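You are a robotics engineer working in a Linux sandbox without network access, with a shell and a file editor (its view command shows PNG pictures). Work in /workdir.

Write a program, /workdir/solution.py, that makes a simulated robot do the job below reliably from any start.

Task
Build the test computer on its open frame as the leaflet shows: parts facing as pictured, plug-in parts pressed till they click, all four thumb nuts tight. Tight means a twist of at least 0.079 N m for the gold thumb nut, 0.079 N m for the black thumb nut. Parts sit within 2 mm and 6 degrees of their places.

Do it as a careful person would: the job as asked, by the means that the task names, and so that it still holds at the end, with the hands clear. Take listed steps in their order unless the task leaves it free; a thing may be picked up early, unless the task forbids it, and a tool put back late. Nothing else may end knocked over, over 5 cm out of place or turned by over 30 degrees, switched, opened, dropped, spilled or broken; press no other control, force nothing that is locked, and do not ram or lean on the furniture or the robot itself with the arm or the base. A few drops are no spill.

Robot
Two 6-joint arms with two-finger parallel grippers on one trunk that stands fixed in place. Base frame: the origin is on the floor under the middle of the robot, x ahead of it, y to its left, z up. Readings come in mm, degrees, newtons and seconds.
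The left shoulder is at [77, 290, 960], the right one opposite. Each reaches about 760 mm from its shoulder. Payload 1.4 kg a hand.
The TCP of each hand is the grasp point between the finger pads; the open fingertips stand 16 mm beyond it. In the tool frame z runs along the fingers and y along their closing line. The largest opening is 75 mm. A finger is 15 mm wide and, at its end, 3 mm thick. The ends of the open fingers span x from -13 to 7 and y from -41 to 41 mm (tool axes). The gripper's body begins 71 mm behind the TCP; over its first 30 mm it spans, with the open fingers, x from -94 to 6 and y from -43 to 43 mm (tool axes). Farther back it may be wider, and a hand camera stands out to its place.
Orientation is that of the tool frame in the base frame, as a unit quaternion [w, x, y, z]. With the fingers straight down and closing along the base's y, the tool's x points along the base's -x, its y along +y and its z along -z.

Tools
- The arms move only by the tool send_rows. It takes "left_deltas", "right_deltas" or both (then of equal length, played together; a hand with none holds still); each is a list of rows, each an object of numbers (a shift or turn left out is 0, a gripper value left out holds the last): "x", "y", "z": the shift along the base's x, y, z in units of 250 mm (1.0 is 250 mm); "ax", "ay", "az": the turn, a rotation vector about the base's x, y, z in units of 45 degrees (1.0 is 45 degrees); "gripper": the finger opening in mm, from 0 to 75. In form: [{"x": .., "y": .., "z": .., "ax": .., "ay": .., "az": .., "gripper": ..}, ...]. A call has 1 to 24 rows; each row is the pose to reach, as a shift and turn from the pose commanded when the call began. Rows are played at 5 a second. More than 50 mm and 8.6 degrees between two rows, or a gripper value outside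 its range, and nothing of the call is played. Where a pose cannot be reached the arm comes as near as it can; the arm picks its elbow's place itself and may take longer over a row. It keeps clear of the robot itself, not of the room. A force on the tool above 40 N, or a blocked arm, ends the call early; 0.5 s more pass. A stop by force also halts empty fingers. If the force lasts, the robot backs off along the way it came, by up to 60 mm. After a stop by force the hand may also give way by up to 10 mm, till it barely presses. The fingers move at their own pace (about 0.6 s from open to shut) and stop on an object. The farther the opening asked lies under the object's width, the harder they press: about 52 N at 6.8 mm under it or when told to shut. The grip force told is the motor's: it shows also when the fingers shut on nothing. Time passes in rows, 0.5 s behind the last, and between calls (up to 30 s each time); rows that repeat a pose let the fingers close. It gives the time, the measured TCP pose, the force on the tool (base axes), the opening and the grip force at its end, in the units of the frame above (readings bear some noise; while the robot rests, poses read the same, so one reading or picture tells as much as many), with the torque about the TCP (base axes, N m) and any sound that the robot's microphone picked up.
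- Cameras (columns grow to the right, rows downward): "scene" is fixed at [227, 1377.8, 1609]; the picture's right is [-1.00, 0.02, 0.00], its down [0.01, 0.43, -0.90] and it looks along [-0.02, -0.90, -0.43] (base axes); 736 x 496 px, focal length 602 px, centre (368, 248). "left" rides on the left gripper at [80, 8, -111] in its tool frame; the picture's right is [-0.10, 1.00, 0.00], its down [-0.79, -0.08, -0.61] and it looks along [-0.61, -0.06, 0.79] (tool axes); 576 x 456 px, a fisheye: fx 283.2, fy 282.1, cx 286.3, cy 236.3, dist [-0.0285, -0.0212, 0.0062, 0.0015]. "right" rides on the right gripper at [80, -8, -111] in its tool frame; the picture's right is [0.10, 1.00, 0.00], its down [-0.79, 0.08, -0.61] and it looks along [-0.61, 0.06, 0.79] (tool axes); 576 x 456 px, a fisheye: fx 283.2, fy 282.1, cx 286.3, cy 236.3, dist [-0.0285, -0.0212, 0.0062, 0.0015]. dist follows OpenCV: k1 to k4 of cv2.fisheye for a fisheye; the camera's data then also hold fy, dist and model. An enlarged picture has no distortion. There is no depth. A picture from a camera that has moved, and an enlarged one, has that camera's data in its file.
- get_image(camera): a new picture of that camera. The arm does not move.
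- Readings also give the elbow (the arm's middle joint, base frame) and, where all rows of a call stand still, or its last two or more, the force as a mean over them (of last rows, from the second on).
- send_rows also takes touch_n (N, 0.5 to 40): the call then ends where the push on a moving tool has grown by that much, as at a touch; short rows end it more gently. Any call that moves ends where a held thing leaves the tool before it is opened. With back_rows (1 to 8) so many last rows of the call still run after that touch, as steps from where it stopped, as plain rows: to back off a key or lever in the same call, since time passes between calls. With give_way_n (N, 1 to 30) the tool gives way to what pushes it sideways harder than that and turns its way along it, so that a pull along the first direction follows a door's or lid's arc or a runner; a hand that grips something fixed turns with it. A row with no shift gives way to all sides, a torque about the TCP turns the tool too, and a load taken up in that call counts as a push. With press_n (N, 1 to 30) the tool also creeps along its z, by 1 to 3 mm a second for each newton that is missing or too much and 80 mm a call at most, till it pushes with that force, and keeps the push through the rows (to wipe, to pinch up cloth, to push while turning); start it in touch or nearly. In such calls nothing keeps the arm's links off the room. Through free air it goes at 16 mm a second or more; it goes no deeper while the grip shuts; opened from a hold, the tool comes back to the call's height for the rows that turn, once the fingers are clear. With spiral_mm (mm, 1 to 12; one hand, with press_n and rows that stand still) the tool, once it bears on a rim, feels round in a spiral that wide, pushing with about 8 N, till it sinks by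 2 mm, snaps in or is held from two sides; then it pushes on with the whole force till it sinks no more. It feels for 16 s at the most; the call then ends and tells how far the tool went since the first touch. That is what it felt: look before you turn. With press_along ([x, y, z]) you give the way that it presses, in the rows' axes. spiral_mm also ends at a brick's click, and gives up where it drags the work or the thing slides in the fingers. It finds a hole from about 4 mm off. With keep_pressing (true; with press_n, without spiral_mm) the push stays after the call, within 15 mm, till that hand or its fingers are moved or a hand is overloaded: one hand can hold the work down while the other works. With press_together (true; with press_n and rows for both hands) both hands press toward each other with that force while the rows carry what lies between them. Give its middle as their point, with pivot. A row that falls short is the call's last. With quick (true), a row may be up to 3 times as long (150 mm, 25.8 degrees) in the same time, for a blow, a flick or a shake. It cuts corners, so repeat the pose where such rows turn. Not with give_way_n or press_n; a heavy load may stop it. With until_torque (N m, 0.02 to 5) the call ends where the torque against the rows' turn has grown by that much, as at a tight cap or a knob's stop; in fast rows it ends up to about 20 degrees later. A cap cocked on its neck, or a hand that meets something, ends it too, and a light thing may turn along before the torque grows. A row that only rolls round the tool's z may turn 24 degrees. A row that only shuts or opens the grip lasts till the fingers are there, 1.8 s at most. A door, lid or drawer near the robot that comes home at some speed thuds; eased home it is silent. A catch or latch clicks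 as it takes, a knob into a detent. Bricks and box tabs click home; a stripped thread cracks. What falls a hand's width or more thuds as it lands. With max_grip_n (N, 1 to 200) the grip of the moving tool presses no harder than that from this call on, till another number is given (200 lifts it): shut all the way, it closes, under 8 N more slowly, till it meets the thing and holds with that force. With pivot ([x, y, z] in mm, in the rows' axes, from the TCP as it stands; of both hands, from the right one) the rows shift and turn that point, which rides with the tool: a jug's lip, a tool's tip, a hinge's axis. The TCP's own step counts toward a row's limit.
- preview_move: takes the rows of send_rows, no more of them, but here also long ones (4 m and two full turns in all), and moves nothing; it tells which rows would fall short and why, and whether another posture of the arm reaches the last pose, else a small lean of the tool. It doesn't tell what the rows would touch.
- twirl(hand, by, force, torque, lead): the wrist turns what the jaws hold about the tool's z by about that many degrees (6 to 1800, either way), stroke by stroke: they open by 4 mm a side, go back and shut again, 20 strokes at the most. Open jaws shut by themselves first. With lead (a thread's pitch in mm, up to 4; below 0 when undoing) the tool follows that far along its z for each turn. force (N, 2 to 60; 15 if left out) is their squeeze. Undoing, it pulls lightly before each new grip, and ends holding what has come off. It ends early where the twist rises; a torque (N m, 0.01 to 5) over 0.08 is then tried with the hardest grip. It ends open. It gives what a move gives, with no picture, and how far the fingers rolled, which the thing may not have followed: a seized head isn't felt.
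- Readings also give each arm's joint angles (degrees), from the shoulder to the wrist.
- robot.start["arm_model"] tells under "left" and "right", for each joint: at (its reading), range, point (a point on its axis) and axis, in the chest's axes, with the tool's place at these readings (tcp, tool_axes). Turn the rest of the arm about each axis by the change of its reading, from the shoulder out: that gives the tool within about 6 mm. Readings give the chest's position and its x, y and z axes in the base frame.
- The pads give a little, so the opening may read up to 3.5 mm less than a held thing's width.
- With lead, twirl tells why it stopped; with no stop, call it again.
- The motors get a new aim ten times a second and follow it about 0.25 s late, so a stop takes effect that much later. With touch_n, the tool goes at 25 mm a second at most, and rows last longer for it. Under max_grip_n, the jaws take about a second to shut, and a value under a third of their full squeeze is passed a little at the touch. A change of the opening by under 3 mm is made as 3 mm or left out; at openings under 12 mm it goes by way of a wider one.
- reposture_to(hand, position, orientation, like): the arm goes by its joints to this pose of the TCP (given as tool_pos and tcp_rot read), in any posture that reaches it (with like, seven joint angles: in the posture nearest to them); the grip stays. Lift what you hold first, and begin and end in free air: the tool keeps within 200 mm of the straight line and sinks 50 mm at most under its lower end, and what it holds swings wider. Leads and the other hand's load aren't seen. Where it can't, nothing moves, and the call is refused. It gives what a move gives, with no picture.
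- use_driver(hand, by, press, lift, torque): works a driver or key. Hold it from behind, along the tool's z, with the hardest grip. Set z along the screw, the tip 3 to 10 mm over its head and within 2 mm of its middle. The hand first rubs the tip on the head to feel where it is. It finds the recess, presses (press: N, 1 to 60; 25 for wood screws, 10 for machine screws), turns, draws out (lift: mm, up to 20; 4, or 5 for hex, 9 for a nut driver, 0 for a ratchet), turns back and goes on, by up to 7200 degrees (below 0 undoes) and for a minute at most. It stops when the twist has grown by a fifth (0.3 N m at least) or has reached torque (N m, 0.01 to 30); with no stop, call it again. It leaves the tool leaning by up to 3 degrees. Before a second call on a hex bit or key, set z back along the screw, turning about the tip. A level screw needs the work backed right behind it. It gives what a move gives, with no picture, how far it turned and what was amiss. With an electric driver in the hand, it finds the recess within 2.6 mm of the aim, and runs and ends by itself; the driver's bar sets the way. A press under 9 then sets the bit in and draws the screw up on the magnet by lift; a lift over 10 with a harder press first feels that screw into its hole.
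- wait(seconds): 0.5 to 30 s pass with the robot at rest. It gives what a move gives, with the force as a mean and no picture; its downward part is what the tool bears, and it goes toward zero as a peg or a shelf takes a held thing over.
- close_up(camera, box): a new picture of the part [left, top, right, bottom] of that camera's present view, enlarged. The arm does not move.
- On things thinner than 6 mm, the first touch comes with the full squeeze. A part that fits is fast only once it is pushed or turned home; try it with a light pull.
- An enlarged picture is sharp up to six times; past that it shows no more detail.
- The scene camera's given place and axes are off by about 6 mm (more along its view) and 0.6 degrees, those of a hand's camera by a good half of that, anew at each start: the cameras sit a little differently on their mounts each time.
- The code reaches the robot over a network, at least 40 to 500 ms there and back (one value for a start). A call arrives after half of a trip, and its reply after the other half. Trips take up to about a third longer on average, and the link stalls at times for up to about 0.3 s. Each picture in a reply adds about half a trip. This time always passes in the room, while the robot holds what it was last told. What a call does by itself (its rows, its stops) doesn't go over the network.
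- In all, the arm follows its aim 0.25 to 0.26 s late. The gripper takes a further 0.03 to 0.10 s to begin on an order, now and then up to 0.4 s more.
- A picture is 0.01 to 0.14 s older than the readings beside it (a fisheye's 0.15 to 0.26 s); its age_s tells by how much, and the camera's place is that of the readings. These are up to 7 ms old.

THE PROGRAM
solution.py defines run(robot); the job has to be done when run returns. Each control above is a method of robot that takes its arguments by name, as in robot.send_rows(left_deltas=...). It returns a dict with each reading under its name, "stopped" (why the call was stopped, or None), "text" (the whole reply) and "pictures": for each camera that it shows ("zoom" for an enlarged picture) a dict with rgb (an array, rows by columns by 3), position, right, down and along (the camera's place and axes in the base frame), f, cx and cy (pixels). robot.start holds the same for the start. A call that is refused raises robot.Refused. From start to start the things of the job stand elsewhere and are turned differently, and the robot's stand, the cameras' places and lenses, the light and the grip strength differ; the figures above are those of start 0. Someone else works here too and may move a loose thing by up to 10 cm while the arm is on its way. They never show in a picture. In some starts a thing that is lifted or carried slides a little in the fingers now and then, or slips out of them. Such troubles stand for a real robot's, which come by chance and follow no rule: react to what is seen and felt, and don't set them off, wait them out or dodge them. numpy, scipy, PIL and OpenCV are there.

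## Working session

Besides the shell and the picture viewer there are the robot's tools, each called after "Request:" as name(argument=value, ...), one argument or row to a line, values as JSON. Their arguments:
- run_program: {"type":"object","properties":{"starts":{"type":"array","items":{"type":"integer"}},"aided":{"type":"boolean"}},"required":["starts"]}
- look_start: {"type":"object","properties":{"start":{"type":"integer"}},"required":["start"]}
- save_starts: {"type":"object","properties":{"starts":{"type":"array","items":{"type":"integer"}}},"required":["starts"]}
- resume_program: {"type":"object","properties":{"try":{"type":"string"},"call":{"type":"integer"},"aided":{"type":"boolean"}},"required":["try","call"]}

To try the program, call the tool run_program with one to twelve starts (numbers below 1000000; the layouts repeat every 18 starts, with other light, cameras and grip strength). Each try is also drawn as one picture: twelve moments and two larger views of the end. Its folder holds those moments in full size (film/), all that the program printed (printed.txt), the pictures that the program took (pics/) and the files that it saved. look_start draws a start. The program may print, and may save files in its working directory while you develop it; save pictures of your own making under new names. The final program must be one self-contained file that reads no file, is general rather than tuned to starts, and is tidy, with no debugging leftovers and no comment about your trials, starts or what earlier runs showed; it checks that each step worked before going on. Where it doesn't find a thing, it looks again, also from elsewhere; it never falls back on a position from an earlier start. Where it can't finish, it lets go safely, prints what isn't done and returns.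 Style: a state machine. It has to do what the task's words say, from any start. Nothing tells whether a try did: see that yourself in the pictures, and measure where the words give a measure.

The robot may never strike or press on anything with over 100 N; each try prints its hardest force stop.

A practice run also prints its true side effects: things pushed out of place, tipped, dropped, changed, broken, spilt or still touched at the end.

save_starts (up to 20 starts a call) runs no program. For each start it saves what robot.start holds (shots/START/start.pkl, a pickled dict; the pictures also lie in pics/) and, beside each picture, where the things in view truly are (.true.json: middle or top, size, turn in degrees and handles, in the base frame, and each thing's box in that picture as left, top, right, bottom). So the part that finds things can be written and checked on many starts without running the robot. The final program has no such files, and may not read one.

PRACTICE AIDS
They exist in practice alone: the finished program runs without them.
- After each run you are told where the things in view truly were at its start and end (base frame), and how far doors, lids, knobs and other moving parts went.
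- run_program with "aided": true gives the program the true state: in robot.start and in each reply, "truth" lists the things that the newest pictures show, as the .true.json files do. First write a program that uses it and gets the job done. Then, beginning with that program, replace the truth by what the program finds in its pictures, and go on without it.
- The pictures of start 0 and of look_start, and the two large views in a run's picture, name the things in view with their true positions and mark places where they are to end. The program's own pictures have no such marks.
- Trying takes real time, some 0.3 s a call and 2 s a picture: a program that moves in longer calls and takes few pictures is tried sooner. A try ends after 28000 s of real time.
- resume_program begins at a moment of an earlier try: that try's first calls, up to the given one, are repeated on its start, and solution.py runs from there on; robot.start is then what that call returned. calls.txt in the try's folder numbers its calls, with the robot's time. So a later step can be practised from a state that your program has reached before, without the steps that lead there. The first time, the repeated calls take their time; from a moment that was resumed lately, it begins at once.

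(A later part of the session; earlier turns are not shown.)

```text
288 meas card          ok  q0.55 s0.57 c0.53 n637 su1.9 tw[ 0.  -0.4  0.6  0.   0.1 -0. ] @[492.  100.4 765.8]
inspect [-0.02 -0.61] 0.69 3.74
== checkpoint 1022 press card t=2298 real=3584
289 meas frame         ok  q0.62 s0.62 c0.62 n151 su1.5 tw[-0.5  0.6  0.8  0.1 -0.  -0. ] @[478.7   5.3 741.3]
290 meas card          ok  q0.53 s0.52 c0.54 n606 su2.0 tw[ 0.1 -0.4 -0.7 -0.1  0.   0.2] @[492.  100.2 765.1]
press 14.0 -1.32 [ 0.06 -1.32 -0.64] [-0.49  0.19  0.15] [-0.5  2.3 11.2] 
press 21.0 -1.61 [ 0.45 -1.59 -2.14] [-0.57  0.1   0.07] [ 1.2  1.5 21.2] 
press 27.0 -1.4 [-1.51 -1.45 -4.71] [-0.58  0.42  0.07] [-0.4  3.  25.5] 
press 29.85 -1.06 [-2.18 -1.13 -7.78] [-0.42  0.75 -0.01] [-1.8  4.1 28.7] 
   #1037 send_rows ['heard: snap'] stopped in row 2 (left hand): the force on the tool passed its limit at 42 N (the readings are from after the stop); the commanded pose is now the measured one []
== checkpoint 1040 check card t=2338 real=3638
291 meas frame         ok  q0.61 s0.62 c0.61 n145 su2.1 tw[-0.9 -1.1  0.7 -0.1  0.  -0.2] @[478.1   3.4 741.1]
292 meas card          ok  q0.52 s0.55 c0.49 n601 su1.6 tw[-0.  -0.9 -0.4  0.5 -0.4  0.3] @[492.1 100.4 763.2]
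inspect [ 0.25 -0.64] -0.56 0.08
== checkpoint 1042 accept card t=2339 real=3641
== checkpoint 1042 finish card t=2339 real=3641
END calls 1043 t 2344.9 real 3645 cpu 233

start 120: the program ran to its end; ended at 2144 s after 999 calls; force stops 6, the hardest at 56 N; side effects: none; picture: runs/066_start120/film.png
truly, at the start (base frame, mm): open test frame middle [541.0, 100.0, 756.0], turned -91.0 degrees; bare mainboard middle [565.0, 345.0, 776.0], turned -90.0 degrees; desktop processor middle [416.0, 406.0, 758.0], turned -86.0 degrees; contact frame middle [415.0, 310.0, 759.0], turned -90.0 degrees; gold thumb nut middle [382.0, 57.0, 747.0], turned 50.0 degrees; black thumb nut middle [367.0, 230.0, 747.0], turned -70.0 degrees; purple memory module middle [399.0, -160.0, 760.0], turned -90.0 degrees; gold thumb nut middle [414.0, 161.0, 747.0], turned 8.0 degrees; black thumb nut middle [387.0, 116.0, 747.0], turned -112.0 degrees; purple memory module middle [440.0, -160.0, 760.0], turned -90.0 degrees; chipset heat sink middle [361.0, 167.0, 749.0], turned -43.0 degrees; start button module middle [550.0, -56.0, 748.0], turned -180.0 degrees; plug-in power module middle [420.0, -277.0, 763.0], turned -90.0 degrees; tower cooler middle [680.0, -223.0, 770.0], turned 21.0 degrees; cooler fan middle [502.0, -130.0, 784.0], turned -90.0 degrees; slim graphics card middle [565.0, -279.0, 783.0], turned -90.0 degrees
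truly, at the end (base frame, mm): open test frame middle [435.0, 99.0, 756.0], turned -91.0 degrees; bare mainboard middle [436.0, 119.0, 777.0], turned -91.0 degrees; contact frame middle [451.0, 106.0, 772.0], turned -91.0 degrees; gold thumb nut middle [356.0, 42.0, 770.0], turned 96.0 degrees; black thumb nut middle [452.0, 148.0, 783.0], turned 5.0 degrees; purple memory module middle [392.0, 119.0, 781.0], turned -91.0 degrees; gold thumb nut middle [358.0, 198.0, 770.0], turned 82.0 degrees; purple memory module middle [373.0, 120.0, 781.0], turned -91.0 degrees; chipset heat sink middle [423.0, 172.0, 774.0], turned -91.0 degrees; start button module middle [371.0, 1.0, 762.0], turned -1.0 degrees; plug-in power module middle [431.0, 43.0, 784.0], turned -91.0 degrees; tower cooler middle [436.0, 107.0, 824.0], turned -91.0 degrees; cooler fan middle [417.0, 107.0, 840.0], turned -90.0 degrees; slim graphics card middle [453.0, 202.0, 804.0], turned -91.0 degrees; test drive middle [468.0, -3.0, 803.0], turned -91.0 degrees; yellow power lead middle [578.0, -470.0, 743.0]
-0.1  0. ] @[430.4 100.  740.7]
277 meas card          ok  q0.55 s0.68 c0.45 n366 su1.5 tw[ 0.6 -0.1 -0.3 -0.2  0.2  0. ] @[446.8 195.8 773.7]
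278 meas frame         ok  q0.65 s0.61 c0.69 n178 su0.9 tw[ 0.1  0.1 -0.2  0.   0.  -0.1] @[430.3 100.1 740.1]
279 meas card          ok  q0.54 s0.59 c0.49 n130 su0.5 tw[-0.3  0.2 -0.2  0.1 -0.1 -0.1] @[446.6 196.1 773.6]
hover [-1.32  0.35] 10.04 10.23 [-0.06  0.26 -0.86  0.59 -0.16 -0.3 ]
hover [-0.18  0.08] 12.93 13.03 [ 0.07  0.25 -0.25  0.1   0.14  0.18]
lower [-0.85 -0.49] [7.54 7.64] [ 1.  -1.   0.3] 
bear 4.0 [0.29 0.72] [1.96 2.2 ] [-0.6  0.9 -2.2] 
lower [-0.22 -0.38] [1.23 1.52] [-1.3  1.5  1.3] 
bear 6.0 [0.32 0.33] [0.34 0.75] [-2.1 -0.3  2.9] 
bear 12.0 [2.1  0.22] [-1.   -0.45] [-1.8  1.2  8.6] 
bear 18.0 [2.2  0.62] [-1.88 -1.33] [-1.3 -0.2 13.8] 
bear 23.0 [2.76 1.17] [-3.13 -2.42] [ 0.9 -0.4 21.2] 
bear 27.0 [2.64 0.89] [-3.88 -2.99] [ 1.8 -0.2 25.3] 
== checkpoint 977 check card t=2097 real=3426
280 meas frame         ok  q0.59 s0.62 c0.56 n261 su0.6 tw[-0.6 -0.1  0.3  0.   0.1  0. ] @[429.6  99.9 740.6]
281 meas card          ok  q0.58 s0.68 c0.49 n376 su1.9 tw[-0.4  3.8 -2.2 -6.2 -0.7 -0.2] @[447.8 195.3 765.2]
282 meas frame         ok  q0.65 s0.61 c0.70 n178 su1.0 tw[ 0.3 -0.1  0.1 -0.  -0.  -0. ] @[430.5  99.9 740.5]
283 meas card          ok  q0.52 s0.49 c0.55 n159 su2.1 tw[-0.2  0.6 -0.1 -0.1 -0.8  0.1] @[448.1 195.9 765.3]
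inspect [ 0.2  -0.25] 0.66 3.13
== checkpoint 980 press card t=2098 real=3432
284 meas frame         ok  q0.59 s0.63 c0.56 n148 su1.1 tw[ 0.4  0.5  0.  -0.  -0.1  0. ] @[430.8 100.4 740.4]
285 meas card          ok  q0.54 s0.56 c0.52 n603 su1.6 tw[ 0.  -0.6 -0.1 -0.1 -0.  -0. ] @[448.2 194.8 765.3]
press 14.0 -2.0 [-1.09 -1.98  0.73] [-0.36  0.56  0.08] [-0.2  1.2 12.6] 
press 21.0 -2.47 [-1.44 -2.45 -0.49] [-0.51  0.73 -0.09] [ 0.6  3.3 18.8] 
press 27.0 -2.27 [-2.54 -2.23 -2.67] [-0.43  1.14 -0.09] [ 0.   2.9 26.2] 
   #994 send_rows ['heard: snap'] None []
press 31.0 -2.18 [-2.91 -2.13 -6.85] [-0.43  1.46 -0.09] [ 0.3  3.  27.8] heard: snap
== checkpoint 996 check card t=2136 real=3489
286 meas frame         ok  q0.58 s0.59 c0.57 n143 su1.4 tw[-0.5 -0.8  0.7 -0.2  0.  -0.1] @[429.8  99.  741. ]
287 meas card          ok  q0.56 s0.56 c0.55 n611 su1.5 tw[ 0.2 -0.8  0.   0.3 -0.2  0.2] @[448.2 195.1 763.5]
inspect [ 0.29 -0.6 ] 0.06 0.34
== checkpoint 998 accept card t=2138 real=3492
== checkpoint 998 finish card t=2138 real=3492
END calls 999 t 2143.5 real 3496 cpu 218

start 124: the program ran to its end; ended at 3044 s after 1228 calls; force stops 1, the hardest at 41 N; side effects: none; picture: runs/066_start124/film.png
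truly, at the start (base frame, mm): open test frame middle [627.0, 91.0, 756.0], turned 85.0 degrees; bare mainboard middle [615.0, 345.0, 776.0], turned -90.0 degrees; desktop processor middle [470.0, 405.0, 758.0], turned -79.0 degrees; contact frame middle [469.0, 314.0, 759.0], turned -92.0 degrees; gold thumb nut middle [402.0, 403.0, 747.0], turned 125.0 degrees; black thumb nut middle [436.0, -32.0, 747.0], turned -83.0 degrees; purple memory module middle [449.0, -160.0, 760.0], turned -90.0 degrees; gold thumb nut middle [419.0, 83.0, 747.0], turned -63.0 degrees; black thumb nut middle [435.0, 49.0, 747.0], turned 5.0 degrees; purple memory module middle [490.0, -160.0, 760.0], turned -90.0 degrees; chipset heat sink middle [473.0, 75.0, 749.0], turned -76.0 degrees; start button module middle [421.0, 215.0, 748.0], turned -110.0 degrees; plug-in power module middle [470.0, -277.0, 763.0], turned -90.0 degrees; tower cooler middle [649.0, -130.0, 797.0], turned -90.0 degrees; cooler fan middle [552.0, -130.0, 784.0], turned -90.0 degrees; slim graphics card middle [615.0, -280.0, 783.0], turned -90.0 degrees
truly, at the end (base frame, mm): open test frame middle [525.0, 71.0, 756.0], turned 143.0 degrees; bare mainboard middle [541.0, 58.0, 777.0], turned 143.0 degrees; desktop processor middle [522.0, 53.0, 768.0], turned 144.0 degrees; contact frame middle [522.0, 52.0, 772.0], turned 144.0 degrees; gold thumb nut middle [525.0, 168.0, 770.0], turned 83.0 degrees; black thumb nut middle [488.0, 78.0, 783.0], turned 95.0 degrees; purple memory module middle [567.0, 93.0, 781.0], turned 143.0 degrees; gold thumb nut middle [650.0, 75.0, 770.0], turned 26.0 degrees; black thumb nut middle [555.0, 27.0, 783.0], turned -44.0 degrees; purple memory module middle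 [579.0, 109.0, 781.0], turned 143.0 degrees; chipset heat sink middle [591.0, 37.0, 774.0], turned -37.0 degrees; start button module middle [483.0, 180.0, 762.0], turned 143.0 degrees; plug-in power module middle [483.0, 107.0, 784.0], turned 144.0 degrees; tower cooler middle [531.0, 65.0, 824.0], turned 144.0 degrees; cooler fan middle [542.0, 80.0, 840.0], turned 144.0 degrees; slim graphics card middle [598.0, -5.0, 804.0], turned 143.0 degrees
52 c0.55 n530 su1.6 tw[-0.1 -0.  -0.4  0.2  0.2  0.2] @[594.2   2.6 765.2]
   #1189 send_rows [] stopped in row 6 (right hand): the arm was blocked (hand on something outside); the commanded pose is now the measured one []
   #1191 send_rows [] stopped in row 5 (right hand): the arm was blocked (hand on something outside); the commanded pose is now the measured one []
== checkpoint 1194 check card t=2974 real=4434
306 meas frame         ok  q0.60 s0.59 c0.60 n139 su2.2 tw[-1.6  1.2  0.3  0.1  0.1  0.2] @[525.4  74.5 740.8]
307 meas card          ok  q0.53 s0.57 c0.49 n544 su2.2 tw[ 3.  -2.3 -1.   2.7  5.2 -0.5] @[594.2   2.6 765.9]
inspect [ 0.48 -0.38] 1.95 3.55
== checkpoint 1196 press card t=2976 real=4437
swinging [-0.1  -0.26  0.54 -0.23 -0.16 -0.02]
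308 meas frame         ok  q0.59 s0.59 c0.58 n134 su4.1 tw[ 1.4 -1.6 -0.8 -0.1 -0.1 -0.2] @[528.6  71.6 739.7]
309 meas card          ok  q0.54 s0.54 c0.53 n525 su2.3 tw[ 0.3 -0.5 -0.   0.2  0.3 -0.1] @[594.4   2.3 765.9]
press 12.38 -2.94 [-5.4  -2.3  -2.42] [-0.2   0.91 -0.77] [ 2.  -0.4 10.8] 
   #1206 send_rows [] stopped in row 4 (right hand): the arm was blocked (hand on something outside); the commanded pose is now the measured one []
== checkpoint 1209 check card t=3001 real=4482
swinging [-0.06 -0.27  0.52 -0.15 -0.08 -0.03]
310 meas frame         ok  q0.62 s0.61 c0.63 n109 su2.3 tw[-1.4  1.1  0.8  0.1  0.1  0.2] @[525.7  74.4 741.2]
311 meas card          ok  q0.53 s0.53 c0.53 n536 su2.4 tw[ 2.9 -2.4 -1.2  2.8  5.3 -0.5] @[594.    2.5 765.8]
inspect [ 0.59 -0.48] 1.9 3.39
== checkpoint 1212 press card t=3002 real=4486
312 meas frame         ok  q0.64 s0.64 c0.64 n174 su2.1 tw[ 2.4 -0.8  0.8 -0.1 -0.2 -0.2] @[529.7  72.3 741.2]
313 meas card          ok  q0.50 s0.54 c0.46 n510 su1.3 tw[ 0.2  0.3 -0.3  0.   0.3  0.1] @[594.3   2.6 765.5]
press 13.22 0.09 [-1.9  -2.68 -4.58] [-0.69  0.46 -0.69] [ 0.6 -1.  11.6] 
   #1222 send_rows ['heard: snap'] stopped in row 4 (right hand): the arm was blocked (hand on something outside); the commanded pose is now the measured one []
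== checkpoint 1225 check card t=3036 real=4533
314 meas frame         ok  q0.60 s0.60 c0.61 n180 su3.9 tw[-1.7  2.4  0.6  0.2  0.1  0.2] @[525.5  75.6 741. ]
315 meas card          ok  q0.50 s0.56 c0.45 n506 su0.7 tw[ 0.1 -0.3  0.1  0.1 -0.  -0.3] @[595.    2.8 763.3]
inspect [0.12 0.46] 0.06 0.2
== checkpoint 1227 accept card t=3038 real=4536
== checkpoint 1227 finish card t=3038 real=4536
END calls 1228 t 3044.3 real 4540 cpu 311

start 125: the program ran to its end; ended at 2234 s after 898 calls; force stops 0; side effects: none; picture: runs/066_start125/film.png
truly, at the start (base frame, mm): open test frame middle [545.0, 35.0, 756.0], turned -90.0 degrees; bare mainboard middle [565.0, 295.0, 776.0], turned -90.0 degrees; desktop processor middle [417.0, 352.0, 758.0], turned -85.0 degrees; contact frame middle [415.0, 260.0, 759.0], turned -90.0 degrees; gold thumb nut middle [352.0, -96.0, 747.0], turned -46.0 degrees; black thumb nut middle [342.0, 243.0, 747.0], turned -69.0 degrees; purple memory module middle [399.0, -210.0, 760.0], turned -90.0 degrees; gold thumb nut middle [408.0, 56.0, 747.0], turned -60.0 degrees; black thumb nut middle [678.0, -26.0, 747.0], turned 149.0 degrees; purple memory module middle [440.0, -210.0, 760.0], turned -90.0 degrees; chipset heat sink middle [399.0, 105.0, 749.0], turned 159.0 degrees; start button module middle [399.0, 159.0, 748.0], turned 117.0 degrees; plug-in power module middle [420.0, -327.0, 763.0], turned -90.0 degrees; tower cooler middle [594.0, -145.0, 774.0], turned 24.0 degrees; cooler fan middle [356.0, -21.0, 752.0], turned 92.0 degrees; slim graphics card middle [565.0, -330.0, 783.0], turned -90.0 degrees
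truly, at the end (base frame, mm): open test frame middle [453.0, 34.0, 756.0], turned -90.0 degrees; bare mainboard middle [454.0, 54.0, 777.0], turned -90.0 degrees; contact frame middle [470.0, 42.0, 772.0], turned -90.0 degrees; gold thumb nut middle [375.0, -24.0, 770.0], turned -162.0 degrees; black thumb nut middle [470.0, 84.0, 783.0], turned -79.0 degrees; purple memory module middle [391.0, 54.0, 781.0], turned -90.0 degrees; gold thumb nut middle [375.0, 132.0, 770.0], turned -25.0 degrees; purple memory module middle [410.0, 54.0, 781.0], turned -90.0 degrees; chipset heat sink middle [441.0, 107.0, 774.0], turned -180.0 degrees; start button module middle [391.0, -65.0, 762.0], turned -180.0 degrees; plug-in power module middle [450.0, -22.0, 784.0], turned -91.0 degrees; tower cooler middle [454.0, 42.0, 824.0], turned -90.0 degrees; cooler fan middle [436.0, 42.0, 840.0], turned -90.0 degrees; slim graphics card middle [470.0, 137.0, 804.0], turned -90.0 degrees; test drive middle [488.0, -67.0, 803.0], turned -90.0 degrees; yellow power lead middle [578.0, -520.0, 743.0]
 -0.1 -0.   0.1] @[443.9  37.9 740.6]
252 meas card          ok  q0.60 s0.59 c0.60 n694 su0.8 tw[ 1.  -0.3 -0.3 -0.1  0.1  0. ] @[456.1 135.5 790.8]
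253 meas frame         ok  q0.57 s0.53 c0.61 n227 su1.0 tw[-0.   0.6  0.   0.1  0.   0.1] @[443.1  38.  740.3]
254 meas card          ok  q0.64 s0.76 c0.53 n386 su1.0 tw[-0.3  0.  -0.1  0.1 -0.1 -0. ] @[458.7 132.5 775.1]
255 meas frame         ok  q0.53 s0.53 c0.54 n106 su0.9 tw[-0.1 -0.   0.  -0.1  0.  -0. ] @[442.9  37.2 740.3]
256 meas card          ok  q0.54 s0.51 c0.57 n666 su0.9 tw[ 0.6 -0.1 -0.2 -0.2 -0.   0.1] @[459.5 132.2 774.9]
hover [-0.21 -0.85] 11.15 11.19 [-0.04 -0.08  0.14 -0.19  0.04 -0.14]
lower [-0.45  0.69] [2.53 2.6 ] [ 1.   1.  -1.4] 
lower [0.56 0.25] [1.89 2.28] [0.  1.6 0. ] 
bear 6.0 [-1.43  0.22] [0.44 0.84] [1.2 1.4 5.9] 
bear 12.0 [-4.56 -0.79] [-2.58 -1.47] [ 0.7 -0.8  9. ] 
bear 14.7 [-4.39 -2.  ] [-4.08 -2.6 ] [-0.5 -1.5 11.7] 
== checkpoint 876 check card t=2183 real=3287
257 meas frame         ok  q0.55 s0.56 c0.53 n234 su1.8 tw[-1.3  0.  -0.3 -0.1  0.2  0.2] @[441.6  37.2 740. ]
258 meas card          ok  q0.50 s0.58 c0.44 n604 su2.3 tw[-1.2  3.7 -2.1 -6.1 -2.2 -0.3] @[459.8 132.8 765.5]
259 meas frame         ok  q0.56 s0.57 c0.55 n128 su1.1 tw[ 0.2  0.2  0.1 -0.1 -0.  -0. ] @[443.3  37.5 740.4]
260 meas card          ok  q0.56 s0.57 c0.54 n633 su1.3 tw[ 0.2  0.2  0.4 -0.   0.1  0. ] @[459.8 133.1 766. ]
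inspect [ 0.1  -0.46] 0.49 3.79
== checkpoint 879 press card t=2184 real=3295
261 meas frame         ok  q0.63 s0.65 c0.60 n153 su1.3 tw[ 0.2  0.7  0.4  0.  -0.   0.1] @[443.4  38.2 740.7]
262 meas card          ok  q0.55 s0.58 c0.52 n579 su1.8 tw[ 0.2 -0.2 -0.4 -0.1  0.1  0.2] @[460.  132.7 765.5]
press 14.0 -1.61 [-2.37 -1.6  -0.35] [-0.74  0.5   0.11] [ 1.3  0.1 13.9] 
press 21.0 -2.57 [-3.06 -2.56 -1.7 ] [-0.81  0.75  0.04] [ 0.1  1.6 21. ] 
press 27.0 -3.05 [-3.74 -3.03 -2.96] [-1.05  0.83  0.04] [-1.1  3.5 25.6] 
   #893 send_rows ['heard: snap'] None []
press 30.92 -2.54 [-4.73 -2.5  -8.63] [-1.22  1.47  0.06] [-0.7  3.1 28.2] heard: snap
== checkpoint 895 check card t=2225 real=3367
263 meas frame         ok  q0.63 s0.65 c0.60 n133 su1.8 tw[-0.7 -1.   0.8 -0.1  0.  -0.1] @[442.3  36.3 741.1]
264 meas card          ok  q0.57 s0.60 c0.53 n590 su1.2 tw[ 0.1 -0.7  0.   0.4 -0.3  0.3] @[459.8 132.9 763.7]
inspect [ 0.29 -0.43] -0.13 0.29
== checkpoint 897 accept card t=2227 real=3371
== checkpoint 897 finish card t=2227 real=3371
END calls 898 t 2233.4 real 3376 cpu 233

start 108: the program ran to its end; ended at 657 s after 354 calls; force stops 0; side effects: none; picture: runs/066_start108/film.png
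truly, at the start (base frame, mm): open test frame middle [518.0, 145.0, 756.0], turned -87.0 degrees; bare mainboard middle [565.0, 395.0, 776.0], turned -90.0 degrees; desktop processor middle [410.0, 455.0, 758.0], turned -95.0 degrees; contact frame middle [436.0, 363.0, 757.0], turned -90.0 degrees; gold thumb nut middle [363.0, 226.0, 747.0], turned -22.0 degrees; black thumb nut middle [397.0, -7.0, 747.0], turned 172.0 degrees; purple memory module middle [399.0, -110.0, 760.0], turned -90.0 degrees; gold thumb nut middle [361.0, -50.0, 747.0], turned 178.0 degrees; purple memory module middle [440.0, -110.0, 760.0], turned -90.0 degrees; chipset heat sink middle [366.0, 99.0, 749.0], turned 111.0 degrees; start button module middle [358.0, 32.0, 748.0], turned 87.0 degrees; plug-in power module middle [420.0, -227.0, 763.0], turned -90.0 degrees; tower cooler middle [720.0, -120.0, 767.0], turned 80.0 degrees; cooler fan middle [432.0, -299.0, 755.0], turned -7.0 degrees; slim graphics card middle [565.0, -230.0, 783.0], turned -90.0 degrees; test drive middle [545.0, -173.0, 794.0], turned -90.0 degrees
truly, at the end (base frame, mm): open test frame middle [460.0, 126.0, 756.0], turned -90.0 degrees; bare mainboard middle [460.0, 147.0, 781.0], turned -90.0 degrees; desktop processor middle [410.0, 455.0, 758.0], turned -95.0 degrees; contact frame middle [436.0, 363.0, 757.0], turned -90.0 degrees; gold thumb nut middle [458.0, 440.0, 751.0], turned 69.0 degrees; black thumb nut middle [397.0, -7.0, 747.0], turned 172.0 degrees; purple memory module middle [399.0, -110.0, 760.0], turned -90.0 degrees; gold thumb nut middle [361.0, -50.0, 747.0], turned 178.0 degrees; black thumb nut middle [647.0, 142.0, 747.0], turned -165.0 degrees; purple memory module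 middle [440.0, -110.0, 760.0], turned -90.0 degrees; chipset heat sink middle [367.0, 529.0, 749.0], turned -180.0 degrees; plug-in power module middle [420.0, -227.0, 763.0], turned -90.0 degrees; tower cooler middle [720.0, -120.0, 767.0], turned 80.0 degrees; cooler fan middle [432.0, -299.0, 755.0], turned -7.0 degrees; slim graphics card middle [565.0, -230.0, 783.0], turned -90.0 degrees; test drive middle [545.0, -173.0, 794.0], turned -90.0 degrees
s0.83 c0.69 n223 su0.7 tw[-0.1  0.3 -0.1  0.  -0.   0. ] @[444.7 140.  740. ]
091 meas mainboard     ok  q0.68 s0.68 c0.69 n502 su0.1 tw[ 0.  0.  0. -0.  0.  0.] @[445.5 159.8 773.9]
hover [ 0.82 -0.19] 11.17 11.8 [ 0.11 -0.01 -0.11  0.28  0.07  0.19]
lower [-0.38  0.83] [5.67 6.28] [-0.7  0.3 -0.8] 
lower [-0.32 -0.4 ] [5.51 5.8 ] [-0.4  0.1  1.7] 
bear 5.0 [-1.35 -0.84] [3.96 5.84] [-0.1  2.2 -0.2] 
== checkpoint 325 check mainboard t=608 real=792
092 meas frame         ok  q0.67 s0.76 c0.59 n427 su1.2 tw[-0.2 -0.8 -0.2 -0.1  0.1 -0. ] @[444.5 139.  739.9]
093 meas mainboard     ok  q0.68 s0.66 c0.69 n509 su3.3 tw[ 0.2  0.5  3.  -0.3  1.6 -0.1] @[444.6 160.2 765.3]
inspect [-0.23  0.37] -0.4 5.45
Trouble in 'check': the mainboard does not sit right
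== checkpoint 327 recover mainboard t=610 real=794
choose mainboard pick left 5.29 40.7 [-0.03  0.25 -0.97] [444.67 160.03 764.89]
== checkpoint 330 pick mainboard t=615 real=798
094 meas mainboard     ok  q0.71 s0.72 c0.69 n549 su1.1 tw[-0.1  0.1  0.7  0.1  0.3 -0.1] @[444.5 160.2 765.6]
095 meas mainboard     ok  q0.70 s0.72 c0.69 n520 su0.9 tw[-0.   0.4  0.3 -0.1 -0.1  0. ] @[444.6 160.5 765.5]
close_on miss [-0.17 -0.2  -0.46]
gripped 27.0 27.3
choose mainboard deliver left 1.46 40.7 [-0.01  0.26 -0.96] [444.79 159.8  762.37]
== checkpoint 338 deliver mainboard t=630 real=813
096 meas frame         ok  q0.69 s0.81 c0.59 n207 su0.2 tw[ 0.1  0.1 -0.  -0.  -0.   0. ] @[444.9 139.9 740.1]
097 meas mainboard     ok  q0.68 s0.67 c0.69 n504 su0.4 tw[ 0.1  0.1  0.4  0.1 -0.   0.2] @[445.3 161.3 787.4]
098 meas frame         ok  q0.75 s0.83 c0.69 n226 su0.6 tw[ 0.   0.2 -0.1  0.  -0.   0. ] @[444.8 140.  740.1]
099 meas mainboard     ok  q0.67 s0.67 c0.67 n504 su0.2 tw[0.  0.  0.  0.  0.1 0. ] @[445.4 160.3 774.6]
hover [0.95 0.8 ] 12.09 12.38 [ 0.07  0.01 -0.06  0.08 -0.16  0.27]
hover [-0.46  0.44] 12.86 13.3 [ 0.03  0.27 -0.22  0.05  0.03 -0.03]
lower [-0.7   0.44] [5.83 6.29] [-1.   0.2 -1. ] 
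lower [0.18 0.43] [5.17 5.78] [0.8 0.  2.4] 
bear 5.0 [-1.08 -0.25] [4.67 5.86] [0.1 0.4 1.1] 
== checkpoint 349 check mainboard t=650 real=842
100 meas frame         ok  q0.65 s0.75 c0.57 n436 su0.9 tw[-0.3 -0.4 -0.1 -0.1  0.1 -0. ] @[444.4 139.4 740.1]
101 meas mainboard     ok  q0.66 s0.64 c0.68 n512 su3.5 tw[-0.1  0.7  3.1 -0.4  1.4  0.1] @[444.4 160.4 765.5]
inspect [-0.43  0.45] -0.07 5.4
Trouble in 'check': the mainboard does not sit right
== checkpoint 351 recover mainboard t=652 real=847
!!!! GIVING UP mainboard

start 109: the program ran to its end; ended at 2309 s after 1031 calls; force stops 0; side effects: none; picture: runs/066_start109/film.png
truly, at the start (base frame, mm): open test frame middle [545.0, 135.0, 756.0], turned -90.0 degrees; bare mainboard middle [565.0, 395.0, 776.0], turned -90.0 degrees; desktop processor middle [418.0, 459.0, 758.0], turned -86.0 degrees; contact frame middle [418.0, 364.0, 759.0], turned -89.0 degrees; gold thumb nut middle [385.0, 123.0, 747.0], turned 5.0 degrees; black thumb nut middle [358.0, 394.0, 747.0], turned 42.0 degrees; purple memory module middle [399.0, -110.0, 760.0], turned -90.0 degrees; gold thumb nut middle [414.0, 247.0, 747.0], turned 67.0 degrees; purple memory module middle [440.0, -110.0, 760.0], turned -90.0 degrees; chipset heat sink middle [502.0, 280.0, 749.0], turned 0.0 degrees; start button module middle [404.0, 59.0, 748.0], turned 116.0 degrees; plug-in power module middle [420.0, -227.0, 763.0], turned -90.0 degrees; tower cooler middle [635.0, -135.0, 774.0], turned 156.0 degrees; cooler fan middle [502.0, -80.0, 784.0], turned -90.0 degrees; slim graphics card middle [565.0, -230.0, 783.0], turned -90.0 degrees; test drive middle [545.0, -173.0, 794.0], turned -90.0 degrees
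truly, at the end (base frame, mm): open test frame middle [445.0, 155.0, 756.0], turned -93.0 degrees; bare mainboard middle [446.0, 176.0, 777.0], turned -93.0 degrees; desktop processor middle [461.0, 163.0, 768.0], turned -93.0 degrees; contact frame middle [461.0, 162.0, 772.0], turned -93.0 degrees; gold thumb nut middle [364.0, 102.0, 770.0], turned -148.0 degrees; black thumb nut middle [464.0, 205.0, 783.0], turned 15.0 degrees; purple memory module middle [402.0, 178.0, 781.0], turned -93.0 degrees; gold thumb nut middle [373.0, 258.0, 770.0], turned -110.0 degrees; black thumb nut middle [459.0, 121.0, 783.0], turned 62.0 degrees; purple memory module middle [383.0, 179.0, 781.0], turned -93.0 degrees; chipset heat sink middle [436.0, 229.0, 774.0], turned -94.0 degrees; start button module middle [377.0, 60.0, 762.0], turned -94.0 degrees; plug-in power module middle [438.0, 100.0, 784.0], turned -93.0 degrees; tower cooler middle [446.0, 164.0, 824.0], turned -93.0 degrees; cooler fan middle [427.0, 165.0, 840.0], turned -93.0 degrees; slim graphics card middle [467.0, 258.0, 804.0], turned -93.0 degrees
 ] @[464.5 253.6 788.1]
277 meas frame         ok  q0.52 s0.48 c0.57 n210 su1.0 tw[-0.   0.3  0.   0.   0.1  0. ] @[443.7 160.9 740.3]
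278 meas card          ok  q0.46 s0.53 c0.40 n194 su1.2 tw[-0.4 -0.  -0.  -0.  -0.3 -0. ] @[465.4 254.4 775.1]
279 meas frame         ok  q0.68 s0.65 c0.72 n182 su0.5 tw[ 0. -0.  0. -0. -0.  0.] @[443.8 160.6 740.4]
280 meas card          ok  q0.61 s0.76 c0.49 n262 su0.6 tw[ 0.3 -0.  -0.2  0.2  0.4 -0. ] @[465.7 254.5 774.8]
hover [ 0.19 -1.1 ] 11.32 11.48 [-0.01 -0.06 -0.25  0.49  0.07 -0.33]
hover [-0.97  0.23] 11.31 11.64 [-0.03 -0.    0.01 -0.23 -0.11 -0.06]
lower [ 0.19 -0.45] [7.51 7.68] [ 0.7 -0.5 -1.4] 
bear 4.0 [-1.01  0.82] [4.56 5.09] [ 3.4 -1.4 -1.4] 
lower [0.67 0.21] [1.44 1.66] [-4.2  1.1  4.5] 
bear 6.0 [-0.56  0.81] [0.62 0.94] [-0.6 -0.2  4. ] 
bear 12.0 [-3.67  1.26] [-2.32 -0.92] [-0.3 -0.4  9.7] 
bear 12.46 [-4.1  1.9] [-2.77 -1.3 ] [ 0.1  0.3 10.9] 
== checkpoint 1009 check card t=2260 real=3464
281 meas frame         ok  q0.51 s0.53 c0.50 n196 su0.7 tw[-0.6  0.3 -0.5  0.1  0.1  0.1] @[443.1 161.  739.8]
282 meas card          ok  q0.62 s0.73 c0.52 n484 su2.2 tw[-1.1  3.8 -1.6 -6.1 -1.8 -0.2] @[465.6 255.3 765.6]
283 meas frame         ok  q0.66 s0.62 c0.71 n186 su1.3 tw[ 0.2 -0.3 -0.2 -0.   0.  -0. ] @[443.9 160.4 740.2]
284 meas card          ok  q0.56 s0.67 c0.47 n286 su1.7 tw[ 0.6  0.4 -0.2  0.1  0.2 -0.1] @[466.  255.8 765.4]
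inspect [ 0.26 -0.24] 0.62 3.78
== checkpoint 1012 press card t=2262 real=3469
285 meas frame         ok  q0.60 s0.64 c0.57 n149 su0.7 tw[ 0.6  0.2  0.1 -0.  -0.1 -0. ] @[444.6 160.8 740.4]
286 meas card          ok  q0.53 s0.55 c0.51 n582 su1.3 tw[ 0.1 -0.1 -0.4 -0.1  0.1  0.1] @[466.  255.3 765.1]
press 14.0 -0.77 [-2.77 -0.61  0.43] [-0.14  0.91 -0.06] [ 0.5  1.7 13.8] 
press 21.0 -0.71 [-3.45 -0.5  -0.46] [-0.06  0.98 -0.05] [ 0.   2.5 18.8] 
press 27.0 -0.6 [-5.49 -0.28 -2.68] [ 0.03  1.38 -0.06] [ 0.5  3.5 25.9] 
   #1026 send_rows ['heard: snap'] None []
press 31.0 -1.09 [-5.7  -0.76 -7.68] [-0.03  1.46 -0.23] [ 0.3  3.3 28.2] heard: snap
== checkpoint 1028 check card t=2301 real=3527
287 meas frame         ok  q0.61 s0.64 c0.58 n151 su1.6 tw[-0.2 -1.1  0.5 -0.2 -0.  -0.2] @[443.6 159.4 740.8]
288 meas card          ok  q0.54 s0.59 c0.49 n605 su1.0 tw[ 0.2 -0.5  0.3  0.3 -0.1  0.2] @[465.8 255.2 763.6]
inspect [ 0.25 -0.32] 0.22 0.4
== checkpoint 1030 accept card t=2303 real=3529
== checkpoint 1030 finish card t=2303 real=3530
END calls 1031 t 2308.6 real 3533 cpu 290

start 121: the program ran to its end; ended at 2698 s after 1274 calls; force stops 1, the hardest at 40 N; side effects: none; picture: runs/066_start121/film.png
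truly, at the start (base frame, mm): open test frame middle [605.0, 79.0, 756.0], turned -88.0 degrees; bare mainboard middle [565.0, 345.0, 776.0], turned -90.0 degrees; desktop processor middle [415.0, 405.0, 758.0], turned -90.0 degrees; contact frame middle [415.0, 310.0, 759.0], turned -90.0 degrees; gold thumb nut middle [413.0, 491.0, 747.0], turned -126.0 degrees; black thumb nut middle [460.0, 121.0, 747.0], turned 77.0 degrees; purple memory module middle [399.0, -160.0, 760.0], turned -90.0 degrees; gold thumb nut middle [367.0, 67.0, 747.0], turned -4.0 degrees; black thumb nut middle [413.0, 149.0, 747.0], turned 13.0 degrees; purple memory module middle [440.0, -160.0, 760.0], turned -90.0 degrees; chipset heat sink middle [449.0, 9.0, 749.0], turned 67.0 degrees; start button module middle [344.0, -304.0, 748.0], turned 76.0 degrees; plug-in power module middle [420.0, -277.0, 763.0], turned -90.0 degrees; tower cooler middle [696.0, -299.0, 767.0], turned 178.0 degrees; cooler fan middle [453.0, -386.0, 752.0], turned -135.0 degrees; slim graphics card middle [565.0, -280.0, 783.0], turned -90.0 degrees
truly, at the end (base frame, mm): open test frame middle [444.0, 91.0, 756.0], turned -94.0 degrees; bare mainboard middle [445.0, 111.0, 777.0], turned -94.0 degrees; contact frame middle [460.0, 99.0, 772.0], turned -94.0 degrees; gold thumb nut middle [373.0, 194.0, 770.0], turned -103.0 degrees; purple memory module middle [383.0, 116.0, 781.0], turned -94.0 degrees; gold thumb nut middle [362.0, 39.0, 770.0], turned -139.0 degrees; black thumb nut middle [463.0, 140.0, 783.0], turned -140.0 degrees; purple memory module middle [402.0, 114.0, 781.0], turned -94.0 degrees; chipset heat sink middle [436.0, 165.0, 774.0], turned 86.0 degrees; start button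 module middle [375.0, -3.0, 762.0], turned 176.0 degrees; plug-in power module middle [436.0, 36.0, 784.0], turned -94.0 degrees; tower cooler middle [445.0, 99.0, 824.0], turned -94.0 degrees; cooler fan middle [427.0, 101.0, 840.0], turned -94.0 degrees; slim graphics card middle [467.0, 193.0, 804.0], turned -94.0 degrees; test drive middle [472.0, -12.0, 803.0], turned -94.0 degrees; yellow power lead middle [578.0, -470.0, 743.0]
tw[ 0.2 -0.   0.2  0.1  0.   0. ] @[454.2 176.9 776.2]
322 meas frame         ok  q0.57 s0.53 c0.60 n155 su0.9 tw[ 0.1 -0.2  0.1 -0.  -0.   0. ] @[430.4  82.1 740.7]
323 meas card          ok  q0.44 s0.67 c0.30 n93 su1.0 tw[ 0.6  0.4 -0.3  0.5  0.  -0.1] @[454.7 177.6 775.8]
hover [1.23 0.8 ] 11.77 12.3 [-0.12  0.53 -0.89  0.5  -0.33 -0.17]
hover [-4.39  0.33] 8.15 9.01 [-0.11  0.2  -1.38  0.59  0.    0.21]
hover [0.92 0.47] 13.66 14.14 [ 0.04  0.33 -0.09  0.09 -0.09  0.01]
lower [-0.12 -0.43] [4.75 5.24] [-0.2 -0.2 -1.2] 
lower [0.64 0.44] [1.23 1.89] [0.2 0.  1. ] 
bear 6.0 [0.9  0.42] [0.45 1.27] [1.6 0.1 4.4] 
bear 12.0 [2.18 0.54] [-1.23 -0.24] [ 2.8  0.1 10.9] 
bear 18.0 [1.82 0.54] [-3.02 -1.87] [ 0.4 -0.6 15.4] 
bear 23.0 [2.05 1.05] [-4.29 -3.15] [ 1.4 -1.2 20.4] 
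bear 27.0 [1.74 0.54] [-5.37 -4.05] [ 0.   0.  23.8] 
== checkpoint 1252 check card t=2651 real=3785
324 meas frame         ok  q0.57 s0.56 c0.58 n238 su0.8 tw[ 0.1 -0.1  0.4 -0.1  0.   0.1] @[430.4  82.1 741. ]
325 meas card          ok  q0.62 s0.70 c0.55 n371 su2.0 tw[-0.2  3.7 -2.  -6.2 -0.5 -0.3] @[453.3 176.5 765.7]
326 meas frame         ok  q0.55 s0.54 c0.57 n166 su0.9 tw[ 0.1 -0.2 -0.  -0.  -0.  -0. ] @[430.5  82.  740.6]
327 meas card*         ok  q0.44 s0.61 c0.32 n96 su0.9 tw[ 0.3  1.9 -1.  -2.4 -1.5 -1.8] @[454.2 176.9 765.3]
inspect [0.93 1.44] -0.56 3.57
== checkpoint 1255 press card t=2652 real=3790
328 meas frame         ok  q0.55 s0.61 c0.50 n174 su1.0 tw[-0.   0.7 -0.2  0.   0.   0. ] @[430.4  83.  740.3]
329 meas card          ok  q0.55 s0.57 c0.52 n564 su2.1 tw[-0.7 -2.5  0.6  1.5  1.   1.7] @[453.2 175.4 765.6]
press 14.0 -1.67 [-0.75 -1.62  0.19] [-0.56 -0.09  0.27] [ 2.2  2.5 12.7] 
press 21.0 -2.1 [-1.35 -2.01 -1.66] [-0.8   0.16  0.21] [ 2.2  3.3 18. ] 
press 27.0 -2.68 [-3.03 -2.47 -4.34] [-0.87  0.56  0.22] [ 2.4  3.6 23.9] 
press 31.0 -2.79 [-3.32 -2.55 -6.77] [-0.87  0.88  0.07] [ 1.9  3.9 28. ] 
   #1269 send_rows ['heard: snap'] None []
press 32.43 -3.12 [ -4.1   -2.82 -10.07] [-0.86  1.19  0.18] [ 4.4  2.4 30.4] heard: snap
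== checkpoint 1271 check card t=2691 real=3848
330 meas frame         ok  q0.58 s0.63 c0.54 n147 su1.3 tw[-0.5 -0.5  0.7 -0.2  0.1  0. ] @[429.8  81.7 741.2]
331 meas card          ok  q0.54 s0.56 c0.53 n597 su1.3 tw[ 0.1 -0.6  0.1  0.2 -0.3  0.2] @[453.5 176.5 763.9]
inspect [ 0.32 -0.47] -0.04 0.42
== checkpoint 1273 accept card t=2692 real=3850
== checkpoint 1273 finish card t=2692 real=3850
END calls 1274 t 2697.9 real 3853 cpu 298

start 117: the program ran to its end; ended at 3055 s after 1401 calls; force stops 2, the hardest at 42 N; side effects: none; picture: runs/066_start117/film.png
truly, at the start (base frame, mm): open test frame middle [605.0, 68.0, 756.0], turned -170.0 degrees; bare mainboard middle [613.0, 293.0, 776.0], turned -90.0 degrees; desktop processor middle [465.0, 355.0, 758.0], turned -90.0 degrees; contact frame middle [477.0, 257.0, 759.0], turned -90.0 degrees; gold thumb nut middle [412.0, 437.0, 747.0], turned -103.0 degrees; black thumb nut middle [565.0, 429.0, 747.0], turned 11.0 degrees; purple memory module middle [449.0, -210.0, 760.0], turned -90.0 degrees; gold thumb nut middle [408.0, -77.0, 747.0], turned -28.0 degrees; black thumb nut middle [402.0, -146.0, 747.0], turned 163.0 degrees; purple memory module middle [490.0, -210.0, 760.0], turned -90.0 degrees; chipset heat sink middle [431.0, -5.0, 749.0], turned -138.0 degrees; start button module middle [423.0, 52.0, 748.0], turned 74.0 degrees; plug-in power module middle [470.0, -327.0, 763.0], turned -90.0 degrees; tower cooler middle [705.0, -130.0, 770.0], turned 50.0 degrees; cooler fan middle [712.0, -278.0, 756.0], turned -9.0 degrees; slim graphics card middle [615.0, -330.0, 783.0], turned -90.0 degrees
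truly, at the end (base frame, mm): open test frame middle [497.0, 73.0, 756.0], turned 175.0 degrees; bare mainboard middle [518.0, 70.0, 777.0], turned 175.0 degrees; desktop processor middle [504.0, 56.0, 768.0], turned 175.0 degrees; contact frame middle [484.0, 255.0, 758.0], turned -87.0 degrees; gold thumb nut middle [601.0, 142.0, 770.0], turned -83.0 degrees; black thumb nut middle [546.0, 52.0, 783.0], turned 0.0 degrees; purple memory module middle [523.0, 133.0, 781.0], turned 175.0 degrees; gold thumb nut middle [446.0, 155.0, 770.0], turned -125.0 degrees; black thumb nut middle [462.0, 59.0, 783.0], turned -126.0 degrees; purple memory module middle [521.0, 114.0, 781.0], turned 175.0 degrees; chipset heat sink middle [572.0, 79.0, 774.0], turned 86.0 degrees; start button module middle [404.0, 143.0, 762.0], turned 86.0 degrees; plug-in power module middle [443.0, 81.0, 784.0], turned 176.0 degrees; tower cooler middle [506.0, 71.0, 824.0], turned 176.0 degrees; cooler fan middle [507.0, 89.0, 840.0], turned 176.0 degrees; slim graphics card middle [600.0, 48.0, 804.0], turned 175.0 degrees
9  0.07]
lower [0.91 1.18] [7.18 7.41] [-3.1  1.  -1. ] 
bear 4.0 [1.99 1.91] [0.69 1.81] [-0.1  0.7  0.2] 
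stir [2.29 1.98] [0.26 1.33] [1.8 0.9 0.6] 
witness None
swinging [-0.06 -0.25  0.58 -0.39 -0.1   0.05]
342 meas frame         ok  q0.54 s0.52 c0.56 n139 su1.9 tw[ 0.7 -0.9 -1.1 -0.2  0.  -0.2] @[490.6  77.3 739.3]
343 meas card          ok  q0.66 s0.63 c0.70 n165 su0.9 tw[-0.   0.   0.1 -0.3  0.  -0.1] @[585.1  52.6 765.3]
344 meas frame         ok  q0.61 s0.57 c0.65 n145 su1.4 tw[-0.6  0.2  0.   0.   0.   0. ] @[489.4  78.5 740.5]
345 meas card          ok  q0.62 s0.77 c0.50 n154 su0.9 tw[ 0.3  1.1 -0.3  0.2 -0.1  0.1] @[585.5  53.8 765. ]
in touch [0.92 1.5 ] [1.42 2.32]
lower [-1.38  1.61] [2.33 3.52] [-2.  -0.9  0.2] 
bear 6.0 [0.35 2.02] [0.38 1.31] [0.1 1.1 4.4] 
bear 12.0 [0.53 0.95] [-2.91 -2.45] [ 2.1  0.5 11.1] 
bear 12.29 [0.88 0.6 ] [-3.06 -2.78] [-0.2  0.5 11.5] 
== checkpoint 1377 check card t=3011 real=4254
swinging [-0.04 -0.43  0.93 -0.6   0.04  0.08]
346 meas frame         ok  q0.53 s0.49 c0.58 n140 su1.3 tw[ 0.6 -0.6  0.6  0.1 -0.1 -0. ] @[490.5  77.8 741. ]
347 meas card          ok  q0.76 s0.76 c0.76 n116 su2.3 tw[ 3.8 -1.3  1.3  0.3  5.7 -0.2] @[584.5  53.3 768.2]
348 meas frame         ok  q0.63 s0.60 c0.67 n148 su0.9 tw[ 0.1  0.1  0.1  0.  -0.   0. ] @[490.1  78.3 740.5]
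349 meas card          ok  q0.62 s0.74 c0.53 n240 su1.8 tw[ 0.4  1.3 -2.4 -1.5  0.1  0. ] @[584.8  54.2 765.7]
inspect [0.23 0.15] 1.41 4.07
== checkpoint 1381 press card t=3013 real=4259
swinging [ 0.03  0.36 -0.69  0.42 -0.01  0.12]
350 meas frame         ok  q0.58 s0.57 c0.59 n213 su1.7 tw[ 1.3  1.1  0.4  0.1 -0.2  0. ] @[491.5  79.3 740.8]
351 meas card          ok  q0.44 s0.50 c0.40 n564 su1.4 tw[ 0.   0.  -0.6 -0.3  0.2 -0.1] @[584.5  54.1 765.3]
press 13.35 -2.91 [-2.91  0.25 -2.98] [0.18 0.64 0.18] [ 1.4 -0.1 11.6] 
   #1393 send_rows ['heard: snap'] stopped in row 4 (left hand): the arm was blocked (hand on something outside); the commanded pose is now the measured one []
== checkpoint 1396 check card t=3045 real=4302
swinging [ 0.03  0.23 -0.45  0.26 -0.02  0.07]
352 meas frame         ok  q0.56 s0.52 c0.59 n225 su3.2 tw[-1.2 -2.1  0.1 -0.2  0.2 -0.2] @[488.7  76.  740.6]
353 meas card          ok  q0.46 s0.48 c0.44 n544 su0.7 tw[ 0.3 -0.4  0.1  0.4  0.  -0.2] @[584.8  54.3 763.2]
inspect [-0.05  0.31] -0.22 0.43
== checkpoint 1399 accept card t=3047 real=4307
== checkpoint 1399 finish card t=3047 real=4307
END calls 1401 t 3055.3 real 4314 cpu 347
```

```bash
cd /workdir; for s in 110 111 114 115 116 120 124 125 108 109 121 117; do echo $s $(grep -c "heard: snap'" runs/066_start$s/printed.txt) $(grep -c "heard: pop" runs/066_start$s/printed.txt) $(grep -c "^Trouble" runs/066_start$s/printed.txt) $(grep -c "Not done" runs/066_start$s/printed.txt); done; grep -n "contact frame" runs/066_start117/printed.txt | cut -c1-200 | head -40
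```

```text
110 9 0 11 0
111 9 0 3 0
114 9 0 0 0
115 9 0 2 0
116 9 0 2 0
120 10 1 0 0
124 10 2 3 0
125 9 0 0 0
108 0 0 8 0
109 9 0 3 0
121 9 0 1 0
117 9 0 15 0
5:003 meas contact frame ok  q0.81 s0.79 c0.83 n591 su1.7 tw[13.6 -1.7 -0.7  0.1 -0.1  0.2] @[470.2 263.7 755.3]
335:102 meas contact frame ok  q0.71 s0.66 c0.77 n589 su1.2 tw[-0.3 -1.7  0.2 -0.1 -0.1 -1. ] @[469.  262.2 756.5]
362:108 meas contact frame ok  q0.57 s0.52 c0.62 n632 su3.2 tw[ 3.  -0.4  0.4 -0.1 -0.4  4.5] @[472.3 263.  756.5]
410:choose contact frame pick left 6.38 67.4 [-0.01  0.26 -0.97] [470.2  263.18 756.14]
411:== checkpoint 493 pick contact frame t=1037 real=1510
412:124 meas contact frame BAD q0.31 s0.15 c0.62 n617 su2.5 tw[ 4.5 -2.2  0.8 -0.3 -0.6 -0.6] @[474.7 260.9 757. ]
413:== checkpoint 496 search contact frame t=1044 real=1516
415:guess contact frame 2.62 [475.92 263.66 758.44]
416:guess contact frame 2.56 [475.14 261.07 761.23]
418:126 iden contact frame ok  q0.81 s0.76 c0.86 n632 su1.1 tw[ 0.6  0.7 -3.1 -4.8 -3.3 -1.7] @[474.4 261.8 754.8]
419:choose contact frame
420:== checkpoint 501 coax contact frame t=1049 real=1526
421:== checkpoint 501 make_room contact frame t=1049 real=1526
422:Trouble in 'make_room': the contact frame cannot be got hold of
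423:== checkpoint 501 recover contact frame t=1049 real=1526
424:== checkpoint 504 review contact frame t=1056 real=1529
425:127 meas contact frame ok  q0.80 s0.75 c0.85 n629 su0.4 tw[-0.  -0.   0.5 -0.  -0.1 -0.1] @[474.3 261.7 755.6]
426:choose contact frame
427:== checkpoint 507 coax contact frame t=1058 real=1533
428:== checkpoint 507 make_room contact frame t=1058 real=1533
429:Trouble in 'make_room': the contact frame cannot be got hold of
430:== checkpoint 507 recover contact frame t=1058 real=1533
431:== checkpoint 510 review contact frame t=1061 real=1536
432:128 meas contact frame ok  q0.79 s0.72 c0.86 n620 su0.7 tw[ 0.2  1.  -0.2  0.2 -0.1  0.2] @[474.5 262.7 755.1]
433:choose contact frame pick right 45.15 16.4 [ 0.88  0.31 -0.35] [474.38 262.14 755.12]
434:== checkpoint 513 pick contact frame t=1065 real=1542
436:129 meas contact frame ok  q0.77 s0.79 c0.76 n338 su1.0 tw[ 1.6 -0.9 -0.6 -0.6 -0.2 -0.4] @[476.  261.2 754.5]
437:choose contact frame
438:== checkpoint 519 coax contact frame t=1078 real=1553
439:== checkpoint 519 make_room contact frame t=1078 real=1553
440:Trouble in 'make_room': the contact frame cannot be got hold of
441:== checkpoint 519 recover contact frame t=1078 real=1553
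442:== checkpoint 523 review contact frame t=1085 real=1557
443:130 meas contact frame ok  q0.81 s0.76 c0.85 n627 su0.6 tw[-0.6  0.5 -0.2  0.2  0.   0.3] @[474.4 262.6 754.9]
445:choose contact frame
446:== checkpoint 529 coax contact frame t=1095 real=1568
447:== checkpoint 529 make_room contact frame t=1095 real=1568
448:Trouble in 'make_room': the contact frame cannot be got hold of
449:== checkpoint 529 recover contact frame t=1095 real=1568
450:== checkpoint 532 review contact frame t=1099 real=1571
```

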